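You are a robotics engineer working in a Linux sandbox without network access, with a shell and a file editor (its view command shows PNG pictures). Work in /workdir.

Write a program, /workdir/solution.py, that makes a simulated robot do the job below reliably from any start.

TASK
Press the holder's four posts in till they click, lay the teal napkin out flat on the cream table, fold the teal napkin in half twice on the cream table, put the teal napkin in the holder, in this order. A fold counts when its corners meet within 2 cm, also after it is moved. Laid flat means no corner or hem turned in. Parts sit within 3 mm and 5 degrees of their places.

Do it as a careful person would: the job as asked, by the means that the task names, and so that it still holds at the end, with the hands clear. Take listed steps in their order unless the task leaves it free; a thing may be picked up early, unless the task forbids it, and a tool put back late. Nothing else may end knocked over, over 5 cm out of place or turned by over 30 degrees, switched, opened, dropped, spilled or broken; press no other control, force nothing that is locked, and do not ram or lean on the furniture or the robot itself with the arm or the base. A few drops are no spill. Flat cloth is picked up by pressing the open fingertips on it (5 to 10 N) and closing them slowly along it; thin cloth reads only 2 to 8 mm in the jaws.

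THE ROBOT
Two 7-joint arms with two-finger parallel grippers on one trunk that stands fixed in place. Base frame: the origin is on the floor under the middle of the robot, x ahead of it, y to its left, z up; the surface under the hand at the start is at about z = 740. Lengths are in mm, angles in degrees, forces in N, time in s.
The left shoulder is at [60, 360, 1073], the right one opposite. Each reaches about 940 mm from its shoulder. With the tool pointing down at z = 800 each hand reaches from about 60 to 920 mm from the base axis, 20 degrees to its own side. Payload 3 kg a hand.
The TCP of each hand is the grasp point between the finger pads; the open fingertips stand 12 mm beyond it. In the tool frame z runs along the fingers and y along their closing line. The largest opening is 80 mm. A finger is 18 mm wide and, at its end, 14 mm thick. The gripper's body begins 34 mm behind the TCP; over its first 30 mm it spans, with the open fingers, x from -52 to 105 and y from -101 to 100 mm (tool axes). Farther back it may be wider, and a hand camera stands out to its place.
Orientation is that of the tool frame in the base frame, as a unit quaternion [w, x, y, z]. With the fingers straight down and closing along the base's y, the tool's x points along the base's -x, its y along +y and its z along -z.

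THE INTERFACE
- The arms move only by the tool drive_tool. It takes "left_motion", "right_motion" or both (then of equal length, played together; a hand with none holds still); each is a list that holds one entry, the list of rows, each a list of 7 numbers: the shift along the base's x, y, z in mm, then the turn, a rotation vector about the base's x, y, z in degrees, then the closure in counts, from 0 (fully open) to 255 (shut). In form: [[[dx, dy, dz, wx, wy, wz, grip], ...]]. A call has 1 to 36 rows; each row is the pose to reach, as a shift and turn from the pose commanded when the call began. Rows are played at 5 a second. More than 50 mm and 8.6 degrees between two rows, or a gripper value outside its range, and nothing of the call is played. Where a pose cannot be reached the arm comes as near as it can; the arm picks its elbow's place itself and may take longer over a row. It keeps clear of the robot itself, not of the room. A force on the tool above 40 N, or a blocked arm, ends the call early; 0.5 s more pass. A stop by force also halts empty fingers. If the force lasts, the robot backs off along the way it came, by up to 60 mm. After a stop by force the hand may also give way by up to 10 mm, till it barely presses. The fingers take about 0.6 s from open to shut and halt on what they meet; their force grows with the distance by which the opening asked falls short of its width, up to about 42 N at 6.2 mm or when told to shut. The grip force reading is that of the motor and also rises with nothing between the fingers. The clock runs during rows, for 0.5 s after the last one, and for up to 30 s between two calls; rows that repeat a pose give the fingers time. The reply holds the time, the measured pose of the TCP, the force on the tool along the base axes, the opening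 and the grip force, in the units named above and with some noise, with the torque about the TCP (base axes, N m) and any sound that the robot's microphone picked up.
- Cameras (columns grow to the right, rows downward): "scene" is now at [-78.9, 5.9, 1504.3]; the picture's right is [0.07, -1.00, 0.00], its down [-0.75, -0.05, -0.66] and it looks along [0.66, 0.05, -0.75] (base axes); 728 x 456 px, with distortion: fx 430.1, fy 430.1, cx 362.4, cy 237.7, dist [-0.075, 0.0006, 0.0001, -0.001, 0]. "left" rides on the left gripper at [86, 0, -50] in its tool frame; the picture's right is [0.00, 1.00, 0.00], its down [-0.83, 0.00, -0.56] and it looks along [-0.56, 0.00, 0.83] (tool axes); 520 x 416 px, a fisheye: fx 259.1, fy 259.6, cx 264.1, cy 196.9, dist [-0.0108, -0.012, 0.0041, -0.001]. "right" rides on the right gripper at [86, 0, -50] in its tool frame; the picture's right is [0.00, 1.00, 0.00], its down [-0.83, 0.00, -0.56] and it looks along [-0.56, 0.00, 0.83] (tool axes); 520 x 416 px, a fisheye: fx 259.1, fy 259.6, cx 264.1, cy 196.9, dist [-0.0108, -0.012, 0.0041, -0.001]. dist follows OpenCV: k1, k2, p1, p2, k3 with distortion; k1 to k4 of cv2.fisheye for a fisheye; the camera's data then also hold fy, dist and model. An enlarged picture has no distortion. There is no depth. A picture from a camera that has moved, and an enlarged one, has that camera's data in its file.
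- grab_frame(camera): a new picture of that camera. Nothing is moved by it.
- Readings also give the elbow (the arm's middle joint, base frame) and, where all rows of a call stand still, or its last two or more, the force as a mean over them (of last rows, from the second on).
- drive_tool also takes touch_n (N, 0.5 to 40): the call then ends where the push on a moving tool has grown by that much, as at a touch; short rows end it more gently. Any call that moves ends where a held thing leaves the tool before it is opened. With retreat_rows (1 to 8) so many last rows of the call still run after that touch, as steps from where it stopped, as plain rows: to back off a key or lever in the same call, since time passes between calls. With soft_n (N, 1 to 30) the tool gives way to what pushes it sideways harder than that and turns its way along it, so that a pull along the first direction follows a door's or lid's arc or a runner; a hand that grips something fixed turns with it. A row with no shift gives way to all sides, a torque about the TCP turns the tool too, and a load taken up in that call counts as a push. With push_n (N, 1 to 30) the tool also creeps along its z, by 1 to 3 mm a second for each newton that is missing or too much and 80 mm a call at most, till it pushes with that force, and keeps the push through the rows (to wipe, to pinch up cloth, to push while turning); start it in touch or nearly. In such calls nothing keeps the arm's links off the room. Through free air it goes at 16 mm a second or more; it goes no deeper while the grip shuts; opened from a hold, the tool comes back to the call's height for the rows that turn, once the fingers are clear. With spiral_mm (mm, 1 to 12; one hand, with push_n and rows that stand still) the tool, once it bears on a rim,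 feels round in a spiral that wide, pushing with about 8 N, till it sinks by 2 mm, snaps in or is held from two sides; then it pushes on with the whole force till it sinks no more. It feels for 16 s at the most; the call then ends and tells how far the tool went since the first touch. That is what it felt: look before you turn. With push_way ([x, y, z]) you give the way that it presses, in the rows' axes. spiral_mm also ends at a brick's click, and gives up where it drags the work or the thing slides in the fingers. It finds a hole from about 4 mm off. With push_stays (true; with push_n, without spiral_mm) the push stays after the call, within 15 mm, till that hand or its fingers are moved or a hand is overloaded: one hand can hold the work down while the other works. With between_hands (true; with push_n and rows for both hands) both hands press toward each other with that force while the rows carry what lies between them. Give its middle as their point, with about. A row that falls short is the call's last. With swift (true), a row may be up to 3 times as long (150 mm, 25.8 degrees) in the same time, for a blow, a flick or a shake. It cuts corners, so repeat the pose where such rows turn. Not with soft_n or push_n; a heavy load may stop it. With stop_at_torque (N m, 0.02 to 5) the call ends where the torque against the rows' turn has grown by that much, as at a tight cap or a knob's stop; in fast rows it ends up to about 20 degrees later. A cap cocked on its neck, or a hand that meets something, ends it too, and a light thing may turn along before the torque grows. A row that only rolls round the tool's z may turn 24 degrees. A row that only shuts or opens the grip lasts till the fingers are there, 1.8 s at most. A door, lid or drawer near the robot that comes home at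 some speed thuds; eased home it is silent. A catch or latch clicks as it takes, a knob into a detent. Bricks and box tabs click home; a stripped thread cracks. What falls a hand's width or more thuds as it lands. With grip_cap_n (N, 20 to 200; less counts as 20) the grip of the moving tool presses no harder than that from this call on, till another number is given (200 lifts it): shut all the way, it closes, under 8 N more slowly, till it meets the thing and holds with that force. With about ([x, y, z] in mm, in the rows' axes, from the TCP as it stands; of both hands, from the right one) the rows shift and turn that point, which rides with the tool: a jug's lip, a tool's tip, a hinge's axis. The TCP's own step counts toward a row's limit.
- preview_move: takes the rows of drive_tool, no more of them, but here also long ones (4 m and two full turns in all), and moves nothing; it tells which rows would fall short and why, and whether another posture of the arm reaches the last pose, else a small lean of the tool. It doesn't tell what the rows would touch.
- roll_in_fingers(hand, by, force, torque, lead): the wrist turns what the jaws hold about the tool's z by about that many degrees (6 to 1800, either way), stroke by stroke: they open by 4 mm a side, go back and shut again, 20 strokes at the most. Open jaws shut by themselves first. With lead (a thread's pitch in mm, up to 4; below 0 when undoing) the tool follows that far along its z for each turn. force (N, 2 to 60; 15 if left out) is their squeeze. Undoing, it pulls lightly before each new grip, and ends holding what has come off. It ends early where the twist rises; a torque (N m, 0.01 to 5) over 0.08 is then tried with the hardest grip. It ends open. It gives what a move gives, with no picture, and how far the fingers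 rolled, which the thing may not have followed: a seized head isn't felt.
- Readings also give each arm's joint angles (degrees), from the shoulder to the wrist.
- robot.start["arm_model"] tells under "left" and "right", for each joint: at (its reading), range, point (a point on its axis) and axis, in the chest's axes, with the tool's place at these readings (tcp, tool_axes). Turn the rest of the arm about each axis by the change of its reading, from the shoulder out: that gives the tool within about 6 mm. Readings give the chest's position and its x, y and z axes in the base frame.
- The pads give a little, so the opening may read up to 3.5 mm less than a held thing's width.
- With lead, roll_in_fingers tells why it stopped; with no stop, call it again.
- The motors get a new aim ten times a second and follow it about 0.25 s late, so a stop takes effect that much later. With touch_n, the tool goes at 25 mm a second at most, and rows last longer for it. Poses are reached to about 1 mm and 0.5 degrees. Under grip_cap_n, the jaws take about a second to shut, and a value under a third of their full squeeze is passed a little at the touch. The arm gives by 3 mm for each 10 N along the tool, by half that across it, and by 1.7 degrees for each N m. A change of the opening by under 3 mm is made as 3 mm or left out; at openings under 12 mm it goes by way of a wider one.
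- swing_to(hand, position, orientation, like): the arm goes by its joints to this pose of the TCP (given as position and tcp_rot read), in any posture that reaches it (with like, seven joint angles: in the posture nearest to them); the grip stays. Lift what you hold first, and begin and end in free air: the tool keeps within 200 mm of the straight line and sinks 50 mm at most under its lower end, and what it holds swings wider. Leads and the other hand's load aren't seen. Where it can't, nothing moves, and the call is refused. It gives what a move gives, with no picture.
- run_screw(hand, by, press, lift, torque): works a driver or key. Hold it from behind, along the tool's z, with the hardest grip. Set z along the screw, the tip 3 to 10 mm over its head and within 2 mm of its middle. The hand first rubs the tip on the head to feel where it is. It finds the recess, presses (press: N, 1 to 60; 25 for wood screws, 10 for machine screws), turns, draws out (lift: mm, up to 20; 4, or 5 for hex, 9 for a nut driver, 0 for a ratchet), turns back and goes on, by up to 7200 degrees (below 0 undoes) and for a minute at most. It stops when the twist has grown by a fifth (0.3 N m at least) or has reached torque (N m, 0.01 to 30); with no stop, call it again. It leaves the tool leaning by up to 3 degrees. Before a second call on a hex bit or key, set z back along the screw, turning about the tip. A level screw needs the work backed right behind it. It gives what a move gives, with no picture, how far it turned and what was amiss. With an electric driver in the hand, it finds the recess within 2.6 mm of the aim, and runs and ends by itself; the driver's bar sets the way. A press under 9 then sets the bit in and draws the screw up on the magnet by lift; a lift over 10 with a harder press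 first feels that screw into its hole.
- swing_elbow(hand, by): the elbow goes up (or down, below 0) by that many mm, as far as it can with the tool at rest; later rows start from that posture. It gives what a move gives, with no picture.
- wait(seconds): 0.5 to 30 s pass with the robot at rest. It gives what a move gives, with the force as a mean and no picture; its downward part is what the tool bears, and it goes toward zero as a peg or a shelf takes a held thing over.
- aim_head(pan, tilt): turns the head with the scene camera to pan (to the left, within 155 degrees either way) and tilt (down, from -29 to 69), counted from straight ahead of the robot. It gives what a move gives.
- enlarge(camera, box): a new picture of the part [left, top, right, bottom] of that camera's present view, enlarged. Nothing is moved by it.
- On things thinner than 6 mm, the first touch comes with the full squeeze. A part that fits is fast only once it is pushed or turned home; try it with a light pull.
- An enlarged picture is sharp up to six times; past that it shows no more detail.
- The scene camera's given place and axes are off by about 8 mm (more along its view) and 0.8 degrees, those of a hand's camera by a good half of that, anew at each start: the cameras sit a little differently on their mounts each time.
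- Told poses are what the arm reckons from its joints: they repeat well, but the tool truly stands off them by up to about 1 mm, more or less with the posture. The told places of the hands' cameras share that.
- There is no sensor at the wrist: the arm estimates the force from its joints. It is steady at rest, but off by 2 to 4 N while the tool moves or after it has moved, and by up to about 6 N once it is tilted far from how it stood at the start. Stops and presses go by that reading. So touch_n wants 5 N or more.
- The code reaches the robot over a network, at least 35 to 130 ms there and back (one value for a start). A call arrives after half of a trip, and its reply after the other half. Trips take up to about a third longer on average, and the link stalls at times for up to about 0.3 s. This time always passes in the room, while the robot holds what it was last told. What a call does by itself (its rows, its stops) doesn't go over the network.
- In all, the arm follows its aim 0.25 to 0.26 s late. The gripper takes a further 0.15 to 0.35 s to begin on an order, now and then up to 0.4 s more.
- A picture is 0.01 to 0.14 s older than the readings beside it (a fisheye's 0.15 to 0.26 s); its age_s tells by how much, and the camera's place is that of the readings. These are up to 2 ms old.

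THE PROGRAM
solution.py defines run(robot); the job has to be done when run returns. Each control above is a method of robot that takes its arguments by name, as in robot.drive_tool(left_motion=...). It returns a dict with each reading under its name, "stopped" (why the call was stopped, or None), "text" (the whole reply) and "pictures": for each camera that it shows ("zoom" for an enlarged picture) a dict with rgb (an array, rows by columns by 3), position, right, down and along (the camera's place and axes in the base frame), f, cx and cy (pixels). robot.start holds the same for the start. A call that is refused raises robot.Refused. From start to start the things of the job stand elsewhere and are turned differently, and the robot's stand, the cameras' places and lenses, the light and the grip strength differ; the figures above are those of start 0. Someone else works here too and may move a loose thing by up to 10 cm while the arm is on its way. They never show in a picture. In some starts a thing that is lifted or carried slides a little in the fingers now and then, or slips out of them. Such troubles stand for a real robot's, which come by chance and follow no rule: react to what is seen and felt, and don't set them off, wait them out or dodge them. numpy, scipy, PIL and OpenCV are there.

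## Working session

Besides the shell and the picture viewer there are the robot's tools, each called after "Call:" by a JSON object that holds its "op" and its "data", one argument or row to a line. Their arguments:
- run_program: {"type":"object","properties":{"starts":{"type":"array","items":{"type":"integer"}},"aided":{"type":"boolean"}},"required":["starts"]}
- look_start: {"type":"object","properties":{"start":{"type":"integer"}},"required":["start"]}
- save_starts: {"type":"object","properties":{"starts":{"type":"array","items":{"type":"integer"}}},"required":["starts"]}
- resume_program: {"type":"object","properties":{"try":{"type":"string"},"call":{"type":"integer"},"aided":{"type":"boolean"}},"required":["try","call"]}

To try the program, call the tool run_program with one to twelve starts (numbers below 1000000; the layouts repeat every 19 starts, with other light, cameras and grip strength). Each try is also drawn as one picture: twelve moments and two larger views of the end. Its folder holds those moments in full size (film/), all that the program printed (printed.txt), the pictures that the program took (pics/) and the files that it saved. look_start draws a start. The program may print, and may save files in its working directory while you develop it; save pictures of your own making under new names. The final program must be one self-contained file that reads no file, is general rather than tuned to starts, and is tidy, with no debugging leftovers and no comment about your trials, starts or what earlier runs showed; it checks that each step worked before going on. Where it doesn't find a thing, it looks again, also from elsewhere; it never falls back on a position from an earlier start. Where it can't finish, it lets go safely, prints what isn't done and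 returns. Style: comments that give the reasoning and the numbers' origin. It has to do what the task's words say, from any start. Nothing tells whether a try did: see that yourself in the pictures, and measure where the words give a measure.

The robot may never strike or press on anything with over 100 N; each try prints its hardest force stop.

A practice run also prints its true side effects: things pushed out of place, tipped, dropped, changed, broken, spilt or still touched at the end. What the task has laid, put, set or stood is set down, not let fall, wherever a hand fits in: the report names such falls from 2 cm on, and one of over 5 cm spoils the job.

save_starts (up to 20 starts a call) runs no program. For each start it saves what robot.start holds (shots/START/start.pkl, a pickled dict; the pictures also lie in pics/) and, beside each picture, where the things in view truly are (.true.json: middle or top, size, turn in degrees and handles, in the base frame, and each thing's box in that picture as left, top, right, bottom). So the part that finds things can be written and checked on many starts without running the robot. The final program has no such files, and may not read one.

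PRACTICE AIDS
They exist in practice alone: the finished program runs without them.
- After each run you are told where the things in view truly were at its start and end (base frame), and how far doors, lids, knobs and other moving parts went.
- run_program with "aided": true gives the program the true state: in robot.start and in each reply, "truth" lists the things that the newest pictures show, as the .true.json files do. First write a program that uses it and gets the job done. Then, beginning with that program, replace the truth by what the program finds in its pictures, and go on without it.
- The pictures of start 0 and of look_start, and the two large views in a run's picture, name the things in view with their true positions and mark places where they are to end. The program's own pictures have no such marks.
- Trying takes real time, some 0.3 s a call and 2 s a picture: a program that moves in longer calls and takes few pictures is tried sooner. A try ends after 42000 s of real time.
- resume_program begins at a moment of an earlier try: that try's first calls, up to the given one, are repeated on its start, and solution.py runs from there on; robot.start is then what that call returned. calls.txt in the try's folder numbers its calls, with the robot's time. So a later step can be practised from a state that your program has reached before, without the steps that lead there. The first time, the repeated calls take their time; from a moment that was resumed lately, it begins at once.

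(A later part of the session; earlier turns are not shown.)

```bash
cd /workdir && cat > /tmp/t41.py <<'E'
import sys; sys.path.insert(0,'/tmp')
from ld import load
from off import m
import cv2,numpy as np
out=[]
for a in "73:48 73:87 75:37 79:50 76:56 77:57 82:86 80:82 72:44 74:55".split():
    r,i=a.split(':'); d=load('151_start'+r)[int(i)]; v=m.View(d['picture'],d['mount']); P=d['patch'][...,:2]
    inw=m.unit(P[-1,0]-P[0,0]); ah=m.unit(P[0,-1]-P[0,0]); o=P[0,0]-14*inw+5*ah
    print(a,[round(m.teal_in(v,d['cream'],m.level_grid(o,inw,ah,R,C)).mean(),2) for R,C in (((14,30),(-5,5)),((14,30),(-12,12)),((5,25),(-18,18)),((24,44),(-8,8)),((30,50),(-6,6)))])
    g=m.level_grid(o,inw,ah,(-30,80),(-55,55)); im=(255*(v.sample(g)[...,::-1]/255.)**0.6).astype(np.uint8); t=m.teal_in(v,d['cream'],g)
    e=t^m.ndimage.binary_erosion(t); im[e]=(0,0,255); im[60::20,108:112]=255; out.append(im)
cv2.imwrite('/workdir/v/a.png',np.vstack([np.hstack(out[k:k+5]) for k in range(0,len(out),5)]))
E
python3 /tmp/t41.py; grep -n "^[0-9]* 78[6-9]\.\|^[0-9]* 79[01]\." runs/151_start73/calls.txt; grep -h "SEE fold_first" runs/151_start7[257]/log.txt | sed 's/.* t / t /'; sed -n 260,382p src/a_core.py
```

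```text
73:48 [np.float64(0.7), np.float64(0.53), np.float64(0.4), np.float64(0.79), np.float64(0.86)]
73:87 [np.float64(0.6), np.float64(0.53), np.float64(0.39), np.float64(0.51), np.float64(0.5)]
75:37 [np.float64(0.04), np.float64(0.05), np.float64(0.0), np.float64(0.4), np.float64(0.58)]
79:50 [np.float64(0.35), np.float64(0.28), np.float64(0.1), np.float64(0.78), np.float64(0.87)]
76:56 [np.float64(0.0), np.float64(0.0), np.float64(0.0), np.float64(0.0), np.float64(0.0)]
77:57 [np.float64(0.0), np.float64(0.0), np.float64(0.0), np.float64(0.0), np.float64(0.0)]
82:86 [np.float64(0.0), np.float64(0.0), np.float64(0.0), np.float64(0.0), np.float64(0.01)]
80:82 [np.float64(0.0), np.float64(0.0), np.float64(0.0), np.float64(0.01), np.float64(0.03)]
72:44 [np.float64(0.0), np.float64(0.0), np.float64(0.0), np.float64(0.0), np.float64(0.0)]
74:55 [np.float64(0.0), np.float64(0.0), np.float64(0.0), np.float64(0.0), np.float64(0.04)]
522:522 788.0 s swing_to
523:523 788.0 s grab_frame
524:524 788.2 s enlarge
525:525 788.4 s grab_frame
526:526 788.5 s preview_move
 t 835
 t 720
 t 748
        self.now.update(reply)
        self.clicks += "snap" in str(reply.get("heard"))
        if reply.get("heard"): log("      heard", reply["heard"], self.now["time_s"])  # DEV
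        if self.now["left_elbow"][1] > 410: log("      ELBOW", self.now["left_elbow"], self.pose("left"), self.now["left_joint angles"])  # DEV
        if self.now["time_s"] > CAP: raise SystemError("cap")  # DEV
        return reply

    def width(self, hand):
        return self.now[hand + "_width"]

    def force(self, hand):
        return np.array(self.now[hand + "_wrist_force"], float)

    def rot(self, hand):
        w, x, y, z = self.now[hand + "_tcp_rot"]
        return Rotation.from_quat([x, y, z, w]).as_matrix()

    def pose(self, hand):
        rot, p = self.rot(hand), self.now[hand + "_position"]
        z = rot[:, 2]
        lean = unit(z[:2]) * math.degrees(math.acos(np.clip(-z[2], -1, 1)))
        yaw = angle_of((Pose(p, 0.0, lean).rot @ DOWN).T @ -rot[:, 0])
        middle = bearing(hand, p) + np.mean(ROLL_RANGE[hand])
        return Pose(p, middle + wrap(yaw - middle), lean)

    @staticmethod
    def rows(start, steps):
        """The rows for [(pose, opening), ...] from a start; their turns run on past half a turn."""
        rows, last = [], np.zeros(3)
        for pose, opening in steps:
            turn = Rotation.from_matrix(pose.rot @ start.rot.T).as_rotvec(degrees=True)
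            last = min(turn, turn - 360 * unit(turn), key=lambda option: dist(option, last))
            rows.append([*map(float, pose.p - start.p), *map(float, last),
                         int(np.clip(round(255 * (1 - opening / FULL_OPEN)), 0, 255))])
        return rows

    def can_follow(self, way):
        """Whether the robot's own preview finds a list of {hand: pose} within reach and clear of itself."""
        motions = {hand + "_motion": [self.rows(self.pose(hand), [(poses[hand], 0) for poses in way])]
                   for hand in way[0]}
        try:
            text = self.robot.preview_move(**motions)["text"]
        except self.robot.Refused:
            log("      preview refused")  # DEV
            return False
        if "fall short" in text: log("      preview", text.replace("\n", " | ")[:200])  # DEV
        return "fall short" not in text

    def play(self, steps, **options):
        """Plays {hand: [(pose, opening), ...]}; a stop ends it."""
        starts = {hand: self.pose(hand) for hand in steps}
        for first in range(0, len(next(iter(steps.values()))), MAX_ROWS):
            motions = {}
            for hand in steps:
                part = steps[hand][first:first + MAX_ROWS]
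                motions[hand + "_motion"] = [self.rows(starts[hand], part)]
                starts[hand], self.opening[hand] = part[-1]
            reply = self.note(self.robot.drive_tool(**motions, **options))
            if reply["stopped"]:
                log("      stop:", reply["stopped"][:110], {h: self.pose(h) for h in steps})  # DEV
                break
        return reply

    def follow(self, ways, speed=200.0, opening=None, rest=0, **options):
        """Takes the hands through {hand: [poses]} together, starting and ending gently."""
        ways = {h: [self.pose(h)] + list(w) for h, w in ways.items()}
        legs = len(next(iter(ways.values()))) - 1
        # Each leg's length in rows: five rows a second, at most 45 mm and 7.5 degrees a row.
        spans = [max(max(dist(w[i].p, w[i + 1].p) / min(speed / 5, 45.0),
                         math.hypot(w[i + 1].yaw - w[i].yaw, dist(w[i].lean, w[i + 1].lean)) / 7.0, 1e-3)
                     for w in ways.values()) for i in range(legs)]
        marks = np.r_[0.0, np.cumsum(spans)]
        count = math.ceil(marks[-1]) + (1 if marks[-1] > 1.5 else 0)
        steps = np.ones(count)
        steps[[0, -1]] = 0.5
        times = np.interp(np.cumsum(steps) / steps.sum() * marks[-1], marks, np.arange(legs + 1))
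        rows = {}
        for hand, way in ways.items():
            gap = self.opening[hand] if opening is None else opening
            poses = [way[min(int(t), legs - 1)].blend(way[min(int(t), legs - 1) + 1], t - min(int(t), legs - 1))
                     for t in times]
            rows[hand] = [(pose, gap) for pose in poses + poses[-1:] * rest]
        return self.play(rows, **options)

    def go(self, goals, **options):
        return self.follow({h: [pose] for h, pose in goals.items()}, **options)

    def set_jaws(self, hands, opening, rows=1, rest=2, **options):
        """Takes the jaws to that opening in so many rows, with the hands at rest."""
        return self.play({h: [(self.pose(h), w) for w in [*np.linspace(self.opening[h], opening, rows + 1)[1:]] + [opening] * rest]
                          for h in hands}, **options)

    def swing(self, hand, pose, joints):
        """Goes to a pose by the joints, to the posture nearest to those angles; by rows if that is refused."""
        x, y, z, w = map(float, Rotation.from_matrix(pose.rot).as_quat())
        try:
            self.note(self.robot.swing_to(hand=hand, position=pose.p.tolist(), orientation=[w, x, y, z],
                                          like=[float(angle) for angle in joints]))
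        except self.robot.Refused:
            log("      swing refused")  # DEV
            self.go({hand: pose})

    def wait(self, seconds):
        return self.note(self.robot.wait(seconds=seconds))

    def look(self, camera):
        picture = self.note(self.robot.grab_frame(camera=camera))["pictures"][camera]
        return View(picture, self.mount[camera])

    def enlarge(self, view, points):
        """The part of the head's present view that holds these points, enlarged."""
        pixels = view.project(points)
        box = np.r_[np.maximum(pixels.min(0), 0), np.minimum(pixels.max(0), view.size - 1)]
        reply = self.note(self.robot.enlarge(camera="scene", box=[int(v) for v in box]))
        return View(reply["pictures"]["zoom"], self.mount["scene"])
# DEV<


def devtruth(rig, name):
    t = rig.now.get("truth") or []
    t = t["things"] if isinstance(t, dict) else t
    return [(x.get("centre"), x.get("tilt"), x.get("yaw")) if "own_corners" not in x else (np.array(x["own_corners"]).astype(int).tolist(), x["lies_open"], x["top_z"]) for x in t if x["name"] == name]
# DEV>
```

View /workdir/v/a.png

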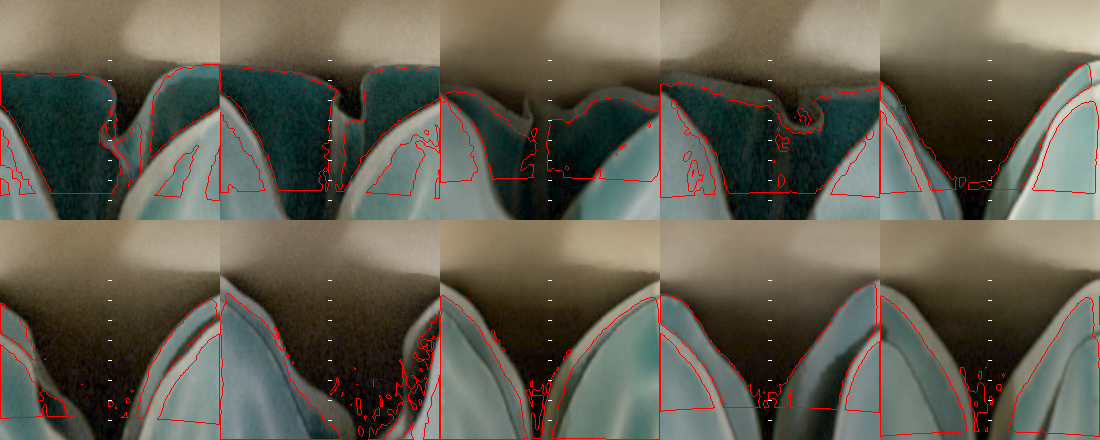

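```bash
cd /workdir && cat > /tmp/stack.py <<'E'
import sys,glob; sys.path.insert(0,'/tmp')
from ld import load
from off import m
import cv2,numpy as np
out=[]
for pat in sys.argv[2:]:
  for r in sorted(glob.glob('/workdir/runs/'+pat)):
    r=r.split('/')[-1]
    try: D=load(r)
    except Exception: continue
    for i,d in enumerate(D):
        if d['tag'] not in sys.argv[1].split(',') or not d['truth']: continue
        C=np.array(d['truth']['own_corners']); mx=max(m.dist(a,b) for a in C for b in C)
        if mx>70: continue
        v=m.View(d['picture'],d['mount']); ch=m.Chart(C[:,:2].mean(0)+[30,-30],60.,0.5); im=v.sample(ch.grid(C[:,2].min()+2))[...,::-1].copy(); im=(255*(im/255.)**0.8).astype(np.uint8)
        for p in C: cv2.circle(im,tuple(ch.cells(p).astype(int).tolist()),2,(0,0,255),-1)
        cv2.putText(im,f"{r} {i} {mx:.0f}",(3,14),0,.5,(0,0,255),1); out.append(im)
out=out[:24]
while len(out)%6: out.append(out[0]*0)
cv2.imwrite('/workdir/v/a.png',np.vstack([np.hstack(out[k:k+6]) for k in range(0,len(out),6)]))
E
python3 /tmp/stack.py fold_second,loaded '151_*' '14[56]_*' '139_*'
```

```text
(no output)
```

View /workdir/v/a.png

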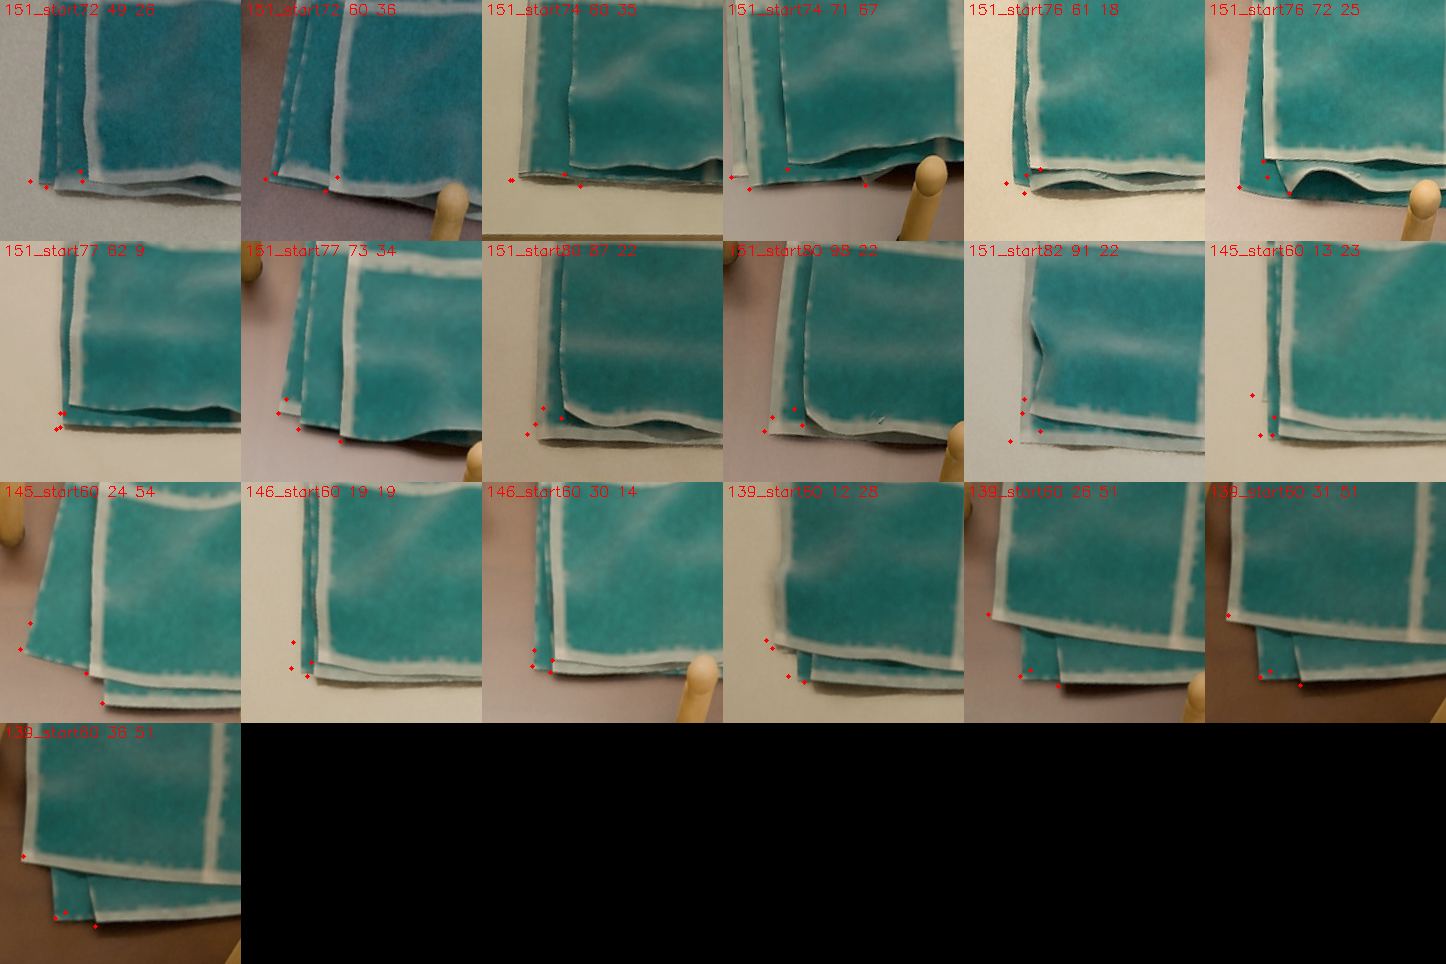

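```bash
cd /workdir && python3 - <<'E'
import re
p='src/g_napkin.py'; s=open(p).read()
def rep(a,b,c=1):
    global s
    assert s.count(a)>=1,a
    s=s.replace(a,b) if c==0 else s.replace(a,b,c)
def between(a,b,new):
    global s
    i=s.index(a); j=s.index(b,i) if b else len(s); s=s[:i]+new+s[j:]
between("CREASE_FLAP =","MARGIN =","")
rep("MARGIN = 12.0 ","MARGIN = 9.0  ")
between("DOUBLED_LAY =","\n\nclass Napkin",'''DOUBLED_LAY = ((235, 200, -40), (235, 170, -40), (135, 110, -40), (67, 52, -40), (42, 31, -29), (20, 15, -18), (0, 10, -6))
# Laying the folded napkin in the holder, as (place from its middle, height, lean). The corners pass over the posts.
LOADING = ((-70, 245, -40), (-84, 170, -40), (14, 110, -40), (48, 48, -40), (62, 27, -29), (72, 13, -18), (80, 13, -12))
''')
rep('''    def see(self, tag="", level=TABLE_Z + 2):
        """The napkin's outline from the head, which turns if it has to search."""
        room = self.room
        room.park()
''','''    def see(self, tag="", level=TABLE_Z + 2, away=HANDS):
        """The napkin's outline from the head, which turns if it has to search; those hands get out of its way."""
        room = self.room
        room.park(away)
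''')
rep("held = left_behind < 0.6","held = left_behind < 0.2")
between("    def take_across(","    def arc(",'''    def take_middle(self, outline, route):
        """Takes up both layers of the strip along the line that halves it; True if both hands hold."""
        ahead, line = heading(outline.box[2]), heading(outline.box[2] + 90)
        rim = outline.box[:2] + outline.width / 2 * line
        pinches = crease_pinches(rim, ahead)
        poses = self.hands.plan(pinches, route)
        sights = poses and self.sight(outline, pinches, poses)
        if not sights:
            log("  no middle", poses)  # DEV
            return False
        views, shifts = sights

        def edge(hand, guess, inward):
            return find_edge(views[hand], self.room.cream[hand], guess, inward)

        across = edge("left", rim, -line)
        across = (shifts["left"] @ line if across is None else -across) * line
        for hand, depth in (("left", 45), ("right", 140)):
            rear, front = (edge(hand, rim - depth * line - way * NAPKIN / 2 * ahead, way * ahead) for way in (1, -1))
            shifts[hand] = across + (shifts[hand] @ ahead if rear is None or front is None else (rear - front) / 2) * ahead
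        C = corners(self.rig); log("  middle", C is not None and ((C[:, :2] - rim - shifts["left"]) @ np.array([ahead, line]).T).round().astype(int).tolist())  # DEV
        return self.take(shifted(poses, shifts), level_grid(rim + across, -line, ahead, (28, 48), (-8, 8)))

''')
rep('''        The fingertips end `foot` short of that hem, and keep inside the circle that would draw the cloth taut.''','''        The fingertips are to land `foot` short of that hem, and keep inside the circle that would draw the cloth taut.''')
rep("+ [(foot + 1, 30)]","+ [(foot + SLOPE, 30)]")
rep("choice([-3, 0, 3])","choice([-2, 0, 2])")
between("    def fold_second(","    def strip_misfit(",'''    def fold_second(self, outline):
        """Lifts the strip by its middle, so that it hangs doubled, and lays it down; True if the hands hold it then.

        An end of two layers could only be taken by a deep loop, which would leave its corners creased.
        """
        hands, end = self.hands, np.array([620.0, min(160.0, self.room.lane + 60)])

        def lay(hold):
            return [hold.poses(end - [back, 0], TOUCH_Z + z, 0, lean) for back, z, lean in DOUBLED_LAY]

        def lift(hold):
            return hold.lift_way(end - [130, 0], TOUCH_Z + DOUBLED_LAY[0][1])

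        if self.take_middle(outline, lambda hold: lift(hold) + lay(hold) + self.loading_way(hold)):
            hold = Hold(hands.poses())
            if hands.carry(lift(hold) + lay(hold)[:1], 120, rest=4) and hands.carry(lay(hold)[1:], 90):
                probe(hands, "down")  # DEV
                return True
            hands.let_go()
        return False

''')
between("    def fetch_holder(",None,'''    def fetch_holder(self):
        """Slides the holder to the right of the strip; turned so, both hands reach all of it there."""
        room = self.room
        room.slide_holder(np.array([max(500.0, self.near + 112), room.table[1] - TABLE_SIZE[1] / 2 + 186,
                                    29 + 90 * round((room.holder[2] - 15) / 90)]), 12.0, 6.0)

    def loading_way(self, hold):
        holder, angle = self.room.holder, wrap(self.room.holder[2], 90)
        return [hold.poses(holder[:2] + s * heading(angle), HOLDER_Z + TIP + z, angle, lean) for s, z, lean in LOADING]

    def load(self):
        """Checks the folded napkin as it lies free in the parted jaws, takes it again and lays it between the posts.

        The fingers stay at its crease, since from a fresh pinch of four layers the inner ones would slip.
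        """
        hands = self.hands
        hands.loosen()
        probe(hands, "loose")  # DEV
        folded = self.square_misfit(self.see("fold_second", away=())) < ASKEW
        gaps(self.rig, "fold_second", heading(0)); log(" folded", folded); folded = True  # DEV
        if folded and hands.tighten():
            probe(hands, "tight")  # DEV
            hold = Hold(hands.poses())
            way = [hold.poses(hold.middle - [130, 0], HOLDER_Z + TIP + LOADING[0][1])] + self.loading_way(hold)
            if hands.carry(way[:2], 120, rest=4):
                probe(hands, "hang")  # DEV
                hands.carry(way[2:], 90)
            probe(hands, "down")  # DEV
        hands.let_go()

    def is_loaded(self, outline):
        own = own_places(outline.points, self.room.holder)
        return np.abs(own).max() < 125 and outline.length < 205 and outline.width > 145 and outline.fill > 0.88

    def fold_and_load(self, outline):
        """From the flat napkin on; True if it is seen to lie folded between the posts at the end."""
        for _ in range(3):
            if outline.area > 0.92 * TEAL_AREA:     # it stays flat if it has not been got hold of
                self.fold_first(outline)
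                outline = self.see("fold_first")
                gaps(self.rig, "fold_first", heading(outline.box[2])); log(" misfit", round(self.strip_misfit(outline)))  # DEV
        for _ in range(3):
            if self.strip_misfit(outline) > 30:
                return False
            self.fetch_holder()
            if self.fold_second(self.see("fetched")):
                self.load()
                outline = self.see("loaded", HOLDER_Z + 4)
                gaps(self.rig, "loaded", heading(30)); top_view(self, outline, "loaded")  # DEV
                C = corners(self.rig)  # DEV
                if C is not None and max(dist(a, b) for a in C for b in C) > 20: return False  # DEV
                return self.is_loaded(outline)
            outline = self.see("unpinched")
        return False

    def run(self):
        """Where a step has failed its check, it all begins again with laying the napkin flat."""
        for _ in range(6):
            self.clear_lane()
            if self.fold_and_load(self.lay_flat()):
                return
            outline = self.see()
            if self.room.level_at(outline.middle) > TABLE_Z:
                self.hands.heap_aside(outline, [])
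        raise Trouble("the napkin is not folded and in the holder")
''')
open(p,'w').write(s)

p='src/f_cloth.py'; s=open(p).read()
between("# Turning a crease up like a page","GLIDE_GAP,",'''SLOPE = 7.0                 # a hem that comes down from 30 mm goes out by so much, or its slack would stay as a ridge
LOOSE_JAWS = 18.0           # a standing crease then only leans on one finger
''')
rep("    If that one comes from the bare table, the hand `rocks`.\n","")
rep("free=False, rocks=False, corner=None","free=False, corner=None")
between("        self.sweep, self.rocks,","def hem_pinch",'''        self.sweep, self.corner, self.tilts, self.push = np.array(sweep), corner, tilts, push


''')
between("def crease_pinches","def arm_gap",'''def crease_pinches(rim, ahead):
    """Both hands' pinches on the line across the strip from that place on its hems; they lean apart to stand so close.

    Both layers buckle: the right fingers press on the first crease, and the left ones with their outer edges on the
    lower half's bare margin. From wider jaws the ridge comes flat-topped and falls over to one side.
    """
    return {hand: Pinch(rim - depth * left_of(ahead), angle_of(ahead) + 90, 47.0, tilts=tilts, tilt=tilts[0], push=9.0)
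            for hand, depth, tilts in (("left", 9, (18, 15, 12)), ("right", 168, (9, 12, 15, 6, 18)))}


''')
between("        def row(hand, pose, t):","        for _ in range(5):\n            rows",'''        def row(hand, pose, t):
            return pose.moved(at((t - done[hand]) * shifts[hand], 0)), starts[hand] + t * (opening - starts[hand])

''')
rep("self.descend({h: pinches[h].rocked(pose.moved(10 * UP), pinches[h].jaws) for h, pose in poses.items()}, jaws)","self.descend({h: pose.moved(10 * UP) for h, pose in poses.items()}, jaws)")
rep("self.work_jaws(max(pinch.jaws for pinch in self.pinches.values()) + 4,","self.work_jaws(max(pinch.jaws for pinch in self.pinches.values()) + 16,")
rep('''    def iron_out(self):''','''    def loosen(self):
        """Sets a laid fold's crease down and draws the rear fingers back from it."""
        self.shift(-5 * UP, speed=25)
        self.work_jaws(LOOSE_JAWS, dict.fromkeys(HANDS, -LOOSE_JAWS / 2 * heading(Hold(self.poses()).angle)))

    def tighten(self):
        """Takes that crease again; True if both hands hold."""
        self.work_jaws(0.0, dict.fromkeys(HANDS, LOOSE_JAWS / 2 * heading(Hold(self.poses()).angle)))
        self.shift(6 * UP, speed=25, rest=1)
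        return all(map(self.holds, HANDS))

    def iron_out(self, out):''')
rep("self.rig.go({h: Pose(at(pose.p[:2] - SIDE[h] * 12 * line, TOUCH_Z + 6)","self.rig.go({h: Pose(at(pose.p[:2] + SLOPE * out - SIDE[h] * 12 * line, TOUCH_Z + 6)")
rep('"""From 30 mm up, lays a held hem down and draws','"""From 30 mm up, lays a hem down that faces `out`, and draws')
open(p,'w').write(s)
p='src/g_napkin.py'; s=open(p).read()
rep("                hands.iron_out()\n","                hands.iron_out(ahead)\n"); rep("return hands.iron_out()","return hands.iron_out(-ahead)")
open(p,'w').write(s)
E
cat > /tmp/t8.py <<'E'
import sys; sys.path.insert(0,'/tmp')
from off import *
import json
np=m.np
S=json.load(open('/tmp/states.json'))
class O:
    def __init__(s,box,l,w): s.box=np.array(box,float); s.length=l; s.width=w; s.points=m.placed(m.rectangle(l,w),s.box)
    side=m.Outline.side
rng=np.random.default_rng(0)
for k,run in list(S.items())+[('6','151_start82')]:
  r=room_for(run); r.rig.now={"time_s":int(k)}; n=m.Napkin(r); H=n.hands; res=[]
  def sight(o,pin,poses):
      W=R[0](m.Hold(poses)); res.append(([round(p.tilt) for p in poses.values()],round(W[9]["left"].lean[0]),round(W[-4]["left"].lean@m.heading(m.wrap(r.holder[2],90))))); return None
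  R=[0]; plan=H.plan
  def pl(p,route): R[0]=route; return plan(p,route)
  H.plan=pl
  n.sight=sight; m.log=lambda *a: None
  h0=r.holder.copy(); G=[]; r.slide_holder=lambda g,*a: G.append(g); n.fetch_holder(); mv=r.holder_move('right',G[0])
  for ang in (28,35,41,34):
    r.holder=G[0]+[*(11*m.heading(rng.uniform(0,360))),rng.choice([-5,5])]; c=len(res); o=O([*(n.spot+[rng.uniform(-15,8),rng.uniform(0,38)]),ang],372,rng.uniform(175,190)); n.fold_second(o)
    if c==len(res): res.append(('FAIL',o.box,r.holder))
  print(k,round(n.near),round(r.lane),G[0].round(),mv and mv[2].p[:2].round(),res)
E
python3 src/build.py z0.py; python3 /tmp/t8.py; cat /tmp/m1.py
```

```text
2696 lines
0 375 148 [ 500. -243.   29.] [ 632. -286.] [('FAIL', array([640.9,  98.6,  28. ]), array([ 492.8, -251.3,   34. ])), ('FAIL', array([654. , 125.7,  35. ]), array([ 509.4, -248.7,   24. ])), ('FAIL', array([640.1, 130.6,  41. ]), array([ 510.1, -247.4,   24. ])), ('FAIL', array([644. , 130.8,  34. ]), array([ 498.6, -253.9,   34. ]))]
1 327 99 [ 500. -287.  -61.] [ 641. -340.] [([12, 6], -29, -40), ('FAIL', array([654.2,  94.6,  35. ]), array([ 493.4, -295.8,  -66. ])), ('FAIL', array([655. , 106.2,  41. ]), array([ 510.9, -288.3,  -66. ])), ([15, 6], -29, -40)]
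2 223 136 [ 500. -243.   29.] [ 751. -168.] [('FAIL', array([609.5, 111.6,  28. ]), array([ 489., -242.,   34.])), ('FAIL', array([601.7, 110.8,  35. ]), array([ 495.2, -233.1,   34. ])), ('FAIL', array([602.3, 101.2,  41. ]), array([ 508.5, -250. ,   24. ])), ('FAIL', array([593.5, 131.3,  34. ]), array([ 502.5, -253.7,   24. ]))]
3 275 125 [ 500. -243.   29.] [ 750. -167.] [([12, 9], -29, -40), ('FAIL', array([649.3, 105.5,  35. ]), array([ 510.4, -239.5,   24. ])), ('FAIL', array([655.5, 105.6,  41. ]), array([ 490.4, -248.3,   34. ])), ('FAIL', array([642.4, 121.9,  34. ]), array([ 492.7, -234.8,   24. ]))]
5 275 74 [ 500. -287.   29.] [ 765. -225.] [('FAIL', array([651.5,  96.2,  28. ]), array([ 489.8, -283. ,   24. ])), ('FAIL', array([661.8,  97.5,  35. ]), array([ 511. , -287.3,   34. ])), ('FAIL', array([658.1,  95.8,  41. ]), array([ 489. , -286.8,   24. ])), ('FAIL', array([661.4,  84.4,  34. ]), array([ 497.3, -297.7,   34. ]))]
7 223 193 [ 500. -191.   29.] [ 637. -238.] [('FAIL', array([588.3, 182.8,  28. ]), array([ 509.9, -195.8,   34. ])), ('FAIL', array([591.4, 187. ,  35. ]), array([ 510.6, -193.9,   34. ])), ('FAIL', array([593.3, 180.5,  41. ]), array([ 504.8, -200.9,   24. ])), ('FAIL', array([600.4, 166.8,  34. ]), array([ 498.9, -180.1,   24. ]))]
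8 327 80 [ 500. -291.   29.] [ 763. -229.] [('FAIL', array([654.1,  81.1,  28. ]), array([ 510.6, -288.2,   34. ])), ('FAIL', array([657.4,  99.5,  35. ]), array([ 510.9, -289.9,   34. ])), ('FAIL', array([641.5,  93.1,  41. ]), array([ 510.1, -286.6,   24. ])), ('FAIL', array([652.9,  89.8,  34. ]), array([ 510.8, -293.3,   34. ]))]
13 427 73 [ 539. -291.   29.] [ 643. -347.] [('FAIL', array([642.9,  91. ,  28. ]), array([ 547.4, -298.1,   24. ])), ('FAIL', array([658.6, 101.3,  35. ]), array([ 528.6, -294.7,   24. ])), ('FAIL', array([654.4, 116.4,  41. ]), array([ 529.6, -285.3,   24. ])), ('FAIL', array([653.7, 112.2,  34. ]), array([ 528.6, -294.6,   34. ]))]
15 223 83 [ 500. -291.  -61.] [ 748. -215.] [('FAIL', array([589. ,  81.3,  28. ]), array([ 490.8, -284.9,  -66. ])), ('FAIL', array([588.2,  63.9,  35. ]), array([ 505.3, -300.6,  -56. ])), ('FAIL', array([604.2,  85.9,  41. ]), array([ 493.7, -300. ,  -56. ])), ('FAIL', array([589.4,  64.5,  34. ]), array([ 507.3, -299.3,  -66. ]))]
16 223 100 [ 500. -287.   29.] [ 641. -338.] [('FAIL', array([605.8,  65.7,  28. ]), array([ 489. , -286.2,   24. ])), ('FAIL', array([608.3,  73.4,  35. ]), array([ 507.2, -295.3,   34. ])), ('FAIL', array([592.2,  87.4,  41. ]), array([ 511. , -287.4,   34. ])), ('FAIL', array([610. ,  89.2,  34. ]), array([ 494.6, -296.6,   24. ]))]
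17 427 79 [ 539. -291.   29.] [ 631. -331.] [('FAIL', array([643.2, 105.5,  28. ]), array([ 546. , -299.4,   34. ])), ('FAIL', array([649.1, 114.6,  35. ]), array([ 544.5, -281.5,   24. ])), ('FAIL', array([652.1,  99.9,  41. ]), array([ 529.3, -296.2,   34. ])), ('FAIL', array([653.1,  80.2,  34. ]), array([ 549.9, -292.2,   24. ]))]
11 427 78 [ 539. -295.   29.] [ 759. -231.] [('FAIL', array([647.4,  87.1,  28. ]), array([ 549.9, -296.5,   34. ])), ([15, 6], -29, -40), ('FAIL', array([657.1,  86.7,  41. ]), array([ 548.9, -290.2,   34. ])), ('FAIL', array([656.7,  83.3,  34. ]), array([ 549.2, -290.8,   24. ]))]
18 427 97 [ 539. -295. -691.] [ 633. -340.] [('FAIL', array([661. , 109.1,  28. ]), array([ 546.7, -302.9, -696. ])), ('FAIL', array([641.7,  82.7,  35. ]), array([ 546.7, -287.1, -696. ])), ('FAIL', array([643.8, 105.6,  41. ]), array([ 531.7, -303.2, -686. ])), ('FAIL', array([650.6,  99.3,  34. ]), array([ 536.3, -305.7, -696. ]))]
6 331 162 [ 500. -239.   29.] [ 633. -283.] [('FAIL', array([644.5, 132.7,  28. ]), array([ 509.2, -232.9,   24. ])), ('FAIL', array([644.2, 138.6,  35. ]), array([ 511. , -239.8,   34. ])), ('FAIL', array([653.9, 126.9,  41. ]), array([ 489.1, -237.7,   34. ])), ('FAIL', array([659.2, 116.5,  34. ]), array([ 510.1, -234.6,   34. ]))]
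o=n.see()
for want in ("hem","tips","tip"):
    print(want,any(n.spread(o,want,p,w) for _,g,p,w in n.moves(o) if g==want))
print(bool(n.scrape(o)),bool(n.turn(o,1)),bool(n.turn(o,-1)))
m.POINTED,P=10,m.POINTED; print(n.mend(o,[0,1,0,0])); m.POINTED=P
o=n.lay_flat(); n.fold_first(o)
rb.cloth=(np.r_[n.spot,30],372,192); o=n.see(); print(n.strip_misfit(o)); n.fold_second(o)
rb.cloth=(np.r_[n.spot-78*m.heading(30),30],188,192); o=n.see(); print(n.square_misfit(o)); print(n.put_in_holder(o))
```

```bash
cd /workdir && cat > /tmp/t42.py <<'E'
import sys; sys.path.insert(0,'/tmp')
from off import *
np=m.np
for run,spot in (('102_start38',(654,125)),('151_start82',(660,139)),('102_start45',(591,187))):
  r=room_for(run); n=m.Napkin(r); H=n.hands; G=[]; r.slide_holder=lambda g,*a: G.append(g); n.fetch_holder(); r.holder=G[0]
  a=m.heading(35); l=m.left_of(a); pin=m.crease_pinches(np.array(spot)+90*l,a)
  st={h:H.stances(h,p) for h,p in pin.items()}; print({h:[(round(c),round(p.yaw),round(p.tilt),round(m.wrist_bend(h,p))) for c,p in s] for h,s in st.items()})
  if not all(st.values()): continue
  P={h:next(p for c,p in s if abs(p.yaw-35+90*m.SIDE[h])<5) for h,s in st.items()}; print(H.apart(P)); hold=m.Hold(P); end=np.array([620.,min(160,r.lane+60)])
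  W=hold.lift_way(end-[130,0],m.TOUCH_Z+200)+[hold.poses(end-[b,0],m.TOUCH_Z+z,0,le) for b,z,le in m.DOUBLED_LAY]+n.loading_way(hold)
  for w in W: print('  ',w and (H.passable([w]),[(round(min(p.p[2]+m.HAND_BODY@p.rot[2])-740),round(r.leeway(p,0)),round(m.wrist_bend(h,p))) for h,p in w.items()],w['left']))
E
python3 /tmp/t42.py
```

```text
{'left': [(24, -55, 18, 18), (27, -55, 15, 20), (31, -55, 12, 23)], 'right': [(9, -55, 9, 65), (9, 125, 9, 66), (12, -55, 6, 65), (12, -55, 12, 65), (13, 125, 12, 67), (13, 125, 6, 65), (16, -55, 15, 66), (20, -55, 18, 67)]}
True
   (True, [(210, 237, 40), (228, 225, 81)], <[607.5 191.4 952. ] yaw -55 lean [ 10.3 -14.7]>)
   (True, [(210, 228, 41), (228, 212, 71)], <[577.2 206.  952. ] yaw -64 lean [  8.  -16.1]>)
   (True, [(210, 221, 44), (228, 203, 64)], <[547.7 218.9 952. ] yaw -72 lean [  5.4 -17.2]>)
   (True, [(210, 217, 47), (228, 200, 58)], <[518.7 230.1 952. ] yaw -81 lean [  2.7 -17.8]>)
   (True, [(210, 215, 50), (228, 186, 53)], <[490.  239.5 952. ] yaw -90 lean [  0. -18.]>)
   (True, [(161, 210, 92), (167, 166, 88)], <[385.  239.5 952. ] yaw -90 lean [-40. -18.]>)
   (True, [(131, 186, 88), (137, 144, 85)], <[385.  239.5 922. ] yaw -90 lean [-40. -18.]>)
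   (True, [(71, 124, 87), (77, 106, 90)], <[485.  239.5 862. ] yaw -90 lean [-40. -18.]>)
   (True, [(13, 85, 89), (19, 63, 96)], <[553.  239.5 804. ] yaw -90 lean [-40. -18.]>)
   (False, [(11, 75, 75), (18, 61, 83)], <[578.  239.5 783. ] yaw -90 lean [-29. -18.]>)
   (True, [(15, 69, 61), (22, 52, 70)], <[600.  239.5 767. ] yaw -90 lean [-18. -18.]>)
   (True, [(18, 67, 45), (36, 55, 55)], <[620.  239.5 762. ] yaw -90 lean [ -6. -18.]>)
   (False, [(224, 153, 63), (230, 159, 108)], <[ 400.2 -207.4 1015. ] yaw -61 lean [-26.3 -35.1]>)
   (False, [(149, 77, 57), (155, 83, 97)], <[ 388.  -214.2  940. ] yaw -61 lean [-26.3 -35.1]>)
   (True, [(89, 54, 61), (95, 50, 98)], <[ 473.7 -166.7  880. ] yaw -61 lean [-26.3 -35.1]>)
   (True, [(27, 15, 61), (33, 22, 96)], <[ 503.4 -150.2  818. ] yaw -61 lean [-26.3 -35.1]>)
   (True, [(25, 24, 50), (32, 30, 81)], <[ 515.7 -143.4  797. ] yaw -61 lean [-16.6 -29.8]>)
   (True, [(31, 15, 39), (38, 21, 66)], <[ 524.4 -138.6  783. ] yaw -61 lean [ -7.  -24.5]>)
   (True, [(36, 9, 34), (49, 15, 59)], <[ 531.4 -134.7  783. ] yaw -61 lean [ -1.8 -21.6]>)
{'left': [(24, -55, 18, 19), (27, -55, 15, 21), (31, -55, 12, 23)], 'right': []}
{'left': [], 'right': [(8, 125, 9, 61), (10, -55, 9, 64), (12, 125, 12, 61), (12, 125, 6, 61), (13, -55, 6, 63), (13, -55, 12, 65), (16, 125, 15, 61), (17, -55, 15, 66), (20, 125, 18, 62), (21, -55, 18, 68)]}
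```

```bash
cd /workdir && grep -H -A1 "  middle" runs/151_*/log.txt | grep "pinch" | grep "yaw -[456]" | sed 's/runs.151_//; s/.log.txt-//' | cut -c1-230; python3 - <<'E'
import sys; sys.path.insert(0,'/tmp')
from off import *
np=m.np
a=m.heading(35); l=m.left_of(a)
for spot in ((605,60),(655,85),(641,110),(597,160),(575,70),(540,70)):
    p=np.array(spot)+83*l
    row=[]
    for t in (10,15,18):
        P=m.tilted(m.at(p,754),-55,t); w=m.wrist_of('left',P); e=m.elbow_of('left',w); S=m.SHOULDER['left']
        for psi in (0,15,25):
            e2=S+m.Rotation.from_rotvec(np.radians(psi)*m.unit(w-S)).apply(e-S)
            row.append(round(np.degrees(np.arccos(m.unit(w-e2)@P.rot[:,2]))))
    print(spot,row,e.round(),e2.round(),w.round())
E
python3 -c "
import pickle;d=pickle.load(open('/workdir/shots/1000/start.pkl','rb'));print(d['arm_model']['left'])"; ls /tmp/*.py | tr '\n' ' '
```

```text
start72  pinch <[548.9 138.5 752.9] yaw -52 lean [ 3.7 -4.7]> <[645.   11.8 753.3] yaw 128 lean [-5.6  7.1]> off [1.7 0.  0. ] [ 1.9  0.1 -0. ] F [7.1 5.8] w [2.4, 2.0] t 861.2
start73  pinch <[568.  154.9 752.9] yaw -57 lean [ 3.3 -5. ]> <[653.9  21.1 753.3] yaw 123 lean [-5.   7.5]> off [0.6 0.  0. ] [1.9 0.1 0.1] F [6.4 6.9] w [2.2, 1.7] t 822.3
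start73  pinch <[560.2 139.6 752.9] yaw -54 lean [ 3.5 -4.9]> <[653.1  10.6 753.3] yaw 126 lean [-5.3  7.3]> off [ 0.5  0.2 -0.2] [1.8 0.1 0.1] F [5.  8.1] w [2.2, 2.0] t 1068.1
start74  pinch <[597.2 163.7 753.3] yaw -54 lean [ 5.3 -7.3]> <[689.4  34.1 753.3] yaw 126 lean [-5.3  7.3]> off [0.8 0.  0. ] [ 2.1  0.3 -0.2] F [6.8 6.9] w [2.3, 1.8] t 892.0
start75  pinch <[588.5 161.8 752.9] yaw -52 lean [ 3.7 -4.7]> <[684.1  34.7 753.3] yaw 128 lean [-5.5  7.1]> off [ 1.8 -0.2 -0.1] [ 1.7  0.1 -0. ] F [5.8 7.2] w [2.0, 2.0] t 748.1
start76  pinch <[600.4 203.  753.3] yaw -56 lean [ 5.  -7.5]> <[688.   70.3 753.3] yaw 124 lean [-5.   7.5]> off [1.8 0.4 0. ] [1.8 0.2 0. ] F [5.8 6.7] w [4.7, 2.0] t 754.0
start77  pinch <[578.9 155.4 752.9] yaw -52 lean [ 3.7 -4.8]> <[676.2  29.7 753.3] yaw 128 lean [-5.5  7.1]> off [1.4 0.1 0.1] [1.3 0.3 0. ] F [6.5 6.9] w [2.2, 1.8] t 769.9
start79  pinch <[598.4 195.8 753.3] yaw -55 lean [ 5.2 -7.3]> <[689.9  65.7 753.3] yaw 125 lean [-5.2  7.3]> off [ 2.2  0.3 -0. ] [ 1.   0.1 -0.1] F [8.  6.7] w [2.3, 2.3] t 710.4
start80  pinch <[586.8 160.4 753.3] yaw -54 lean [ 5.3 -7.3]> <[681.4  32.5 753.3] yaw 126 lean [-5.3  7.3]> off [ 1.6 -0.1 -0.1] [ 1.6  0.3 -0. ] F [5.5 5.8] w [3.4, 1.7] t 1064.8
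start82  pinch <[596.9 199.5 753.3] yaw -56 lean [ 5.  -7.5]> <[683.2  65.9 753.3] yaw 124 lean [-5.   7.5]> off [1.6 0.2 0.1] [2.4 0.1 0.1] F [6.7 5.8] w [2.0, 2.0] t 1034.8
(605, 60) [21, 26, 32, 15, 23, 30, 13, 23, 30] [ 286.  263. 1288.] [ 231.  156. 1263.] [437. 198. 931.]
(655, 85) [25, 30, 35, 20, 27, 33, 18, 26, 32] [ 304.  278. 1275.] [ 260.  172. 1251.] [485. 216. 932.]
(641, 110) [23, 29, 34, 19, 26, 33, 17, 26, 32] [ 300.  288. 1283.] [ 259.  178. 1259.] [471. 237. 933.]
(597, 160) [18, 25, 32, 15, 24, 32, 14, 25, 32] [ 288.  309. 1302.] [ 251.  189. 1276.] [426. 278. 935.]
(575, 70) [17, 24, 30, 12, 22, 29, 11, 21, 29] [ 278.  264. 1297.] [ 219.  155. 1272.] [407. 207. 931.]
(540, 70) [14, 21, 28, 9, 20, 27, 9, 20, 28] [ 267.  260. 1306.] [ 202.  150. 1279.] [372. 209. 930.]
{'at': [-16.5, -13.89, 1.18, 143.76, 0.35, 50.13, -15.58], 'range': [[-164.0, 164.0], [-99.0, 99.0], [-164.0, 164.0], [6.0, 174.0], [-164.0, 164.0], [-33.0, 179.0], [-209.0, 119.0]], 'point': [[60.0, 360.0, 0.0], [60.0, 360.0, 0.0], [-12.8, 338.5, 306.8], [64.5, 359.6, 326.6], [399.5, 452.5, 143.8], [399.5, 452.5, 143.8], [484.3, 476.1, 36.8]], 'axis': [[0.0, 0.0, -1.0], [-0.284, 0.9588, 0.0], [0.2302, 0.0682, -0.9707], [-0.2648, 0.9643, 0.0049], [-0.7393, -0.2063, 0.641], [-0.2686, 0.9633, 0.0002], [-0.0001, -0.0002, 1.0]], 'slides': [False, False, False, False, False, False, False], 'tcp': [484.3, 476.2, -63.2], 'tool_axes': [[-1.0, 0.0001, -0.0001], [0.0001, 1.0, 0.0002], [0.0001, 0.0002, -1.0]]}
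/tmp/at.py /tmp/bar.py /tmp/bd.py /tmp/br.py /tmp/cells.py /tmp/cl.py /tmp/cn.py /tmp/cor.py /tmp/corn.py /tmp/corn2.py /tmp/corn3.py /tmp/corn4.py /tmp/crop.py /tmp/cs.py /tmp/e1.py /tmp/e2.py /tmp/e3.py /tmp/e4.py /tmp/e5.py /tmp/e6.py /tmp/ed.py /tmp/elb.py /tmp/f1.py /tmp/f_old.py /tmp/fc.py /tmp/fc2.py /tmp/fc3.py /tmp/fc4.py /tmp/flow.py /tmp/g_old.py /tmp/hv.py /tmp/idx.py /tmp/ik.py /tmp/ins.py /tmp/jaw.py /tmp/lay.py /tmp/ld.py /tmp/lip.py /tmp/lying.py /tmp/m1.py /tmp/mid.py /tmp/mock.py /tmp/mv.py /tmp/off.py /tmp/p1.py /tmp/p2.py /tmp/p3.py /tmp/p4.py /tmp/p5.py /tmp/pale.py /tmp/pale2.py /tmp/pk.py /tmp/q.py /tmp/rect.py /tmp/rel.py /tmp/rim.py /tmp/seen.py /tmp/seq.py /tmp/sg.py /tmp/sol_dev.py /tmp/sq2.py /tmp/st.py /tmp/stack.py /tmp/strip.py /tmp/t1.py /tmp/t10.py /tmp/t11.py /tmp/t12.py /tmp/t2.py /tmp/t20.py /tmp/t21.py /tmp/t22.py /tmp/t23.py /tmp/t24.py /tmp/t3.py /tmp/t30.py /tmp/t4.py /tmp/t40.py /tmp/t41.py /tmp/t42.py /tmp/t5.py /tmp/t6.py /tmp/t7.py /tmp/t8.py /tmp/t9.py /tmp/top.py /tmp/tuck.py /tmp/v3.py /tmp/vis.py /tmp/w14.py 
```

```bash
cd /workdir && cat /tmp/t30.py; python3 - <<'E'
import sys,glob,json,pickle; sys.path.insert(0,'/tmp')
from off import *
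np=m.np
S={}
for f in sorted(glob.glob('/workdir/runs/*/state.pkl')):
    run=f.split('/')[-2]; k=int(run.split('start')[1])%19
    s=pickle.load(open(f,'rb'))
    if s.get('lane') and s['holder'][0]>700: S[k]=run
json.dump({k:S[k] for k in sorted(S)},open('/tmp/states.json','w'))
for k in sorted(S):
    r=room_for(S[k]); B=m.placed(m.rectangle(*m.BLOCK_SIZE),r.block); y=max(100,r.table[1]+32); x=min(r.table[0]+35,60+np.sqrt(742**2-(y+360)**2))
    P=m.placed(m.rectangle(376,186),(x,y+10,35)).astype(np.float32)
    print(k,S[k],r.table.round(),r.block.round(),round(x),round(y),round(min(-m.cv2.pointPolygonTest(P,(float(p[0]),float(p[1])),True) for p in np.linspace(B,np.roll(B,1,0),20).reshape(-1,2))))
E
```

```text
import sys; sys.path.insert(0,'/tmp')
from off import *
import json
np=m.np
S=json.load(open('/tmp/states.json'))
class O:
    def __init__(s,box,l,w): s.box=np.array(box,float); s.length=l; s.width=w; s.points=m.placed(m.rectangle(l,w),s.box)
    side=m.Outline.side
for k,run in S.items():
  r=room_for(run); r.rig.now={'time_s':1}; r.lane=min(r.lane,165); n=m.Napkin(r); H=n.hands; res=[]
  def sight(o,pin,poses):
      w=R[0](m.Hold(poses)); h=m.Hold(poses)
      res.append([(round(w[-1][x].yaw-m.SLANT-h.yaws[x]),round(w[-1][x].tilt)) for x in m.HANDS]); return None
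  R=[0]; plan=H.plan
  def pl(p,route): R[0]=route; return plan(p,route)
  H.plan=pl
  n.sight=sight; m.log=lambda *a: None
  for dx,ang in ((0,0),(10,5),(-10,-5)):
      c=len(res); n.fold_first(O([n.hem_x+186+dx,r.lane,ang],372,372))
      if c==len(res): res.append('FAIL')
  print(k,round(n.near),round(r.lane),res)
0 151_start76 [724.  70.   0.] [592. 455.  -7.] 641 102 137
1 151_start77 [676.  18.   0.] [504. 400. -12.] 642 100 137
2 151_start78 [576.  66.  -0.] [551. 447.  11.] 611 100 163
3 151_start79 [624.  70.   0.] [459. 386. -16.] 641 102 146
4 151_start80 [672.  22.   0.] [539. 351.   3.] 642 100 94
5 151_start81 [620.  22.   0.] [391. 372.  36.] 642 100 244
6 151_start82 [676.  70.   0.] [564. 453.   8.] 641 102 169
7 121_start64 [572. 122.   0.] [542. 505. -12.] 595 154 131
8 102_start46 [672.  18.   0.] [540. 385. -22.] 642 100 96
9 121_start66 [676.  18.   0.] [658. 391.  21.] 642 100 101
10 121_start67 [672.  22.   0.] [565. 349.   8.] 642 100 83
11 102_start49 [772.  14.  -1.] [682. 358. -13.] 642 100 30
12 121_start69 [624.  70.   0.] [579. 422. -24.] 641 102 100
13 102_start51 [772.  18.  -1.] [675. 335.  10.] 642 100 33
14 121_start71 [624.  70.   0.] [542. 459.   1.] 641 102 175
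15 151_start72 [572.  18.   0.] [566. 333.  -2.] 607 100 37
16 151_start73 [576.  22.   0.] [391. 353.  -9.] 611 100 149
17 151_start74 [772.  18.   0.] [699. 372.  30.] 642 100 70
18 151_start75 [772.  18.   0.] [675. 385.   9.] 642 100 81
```

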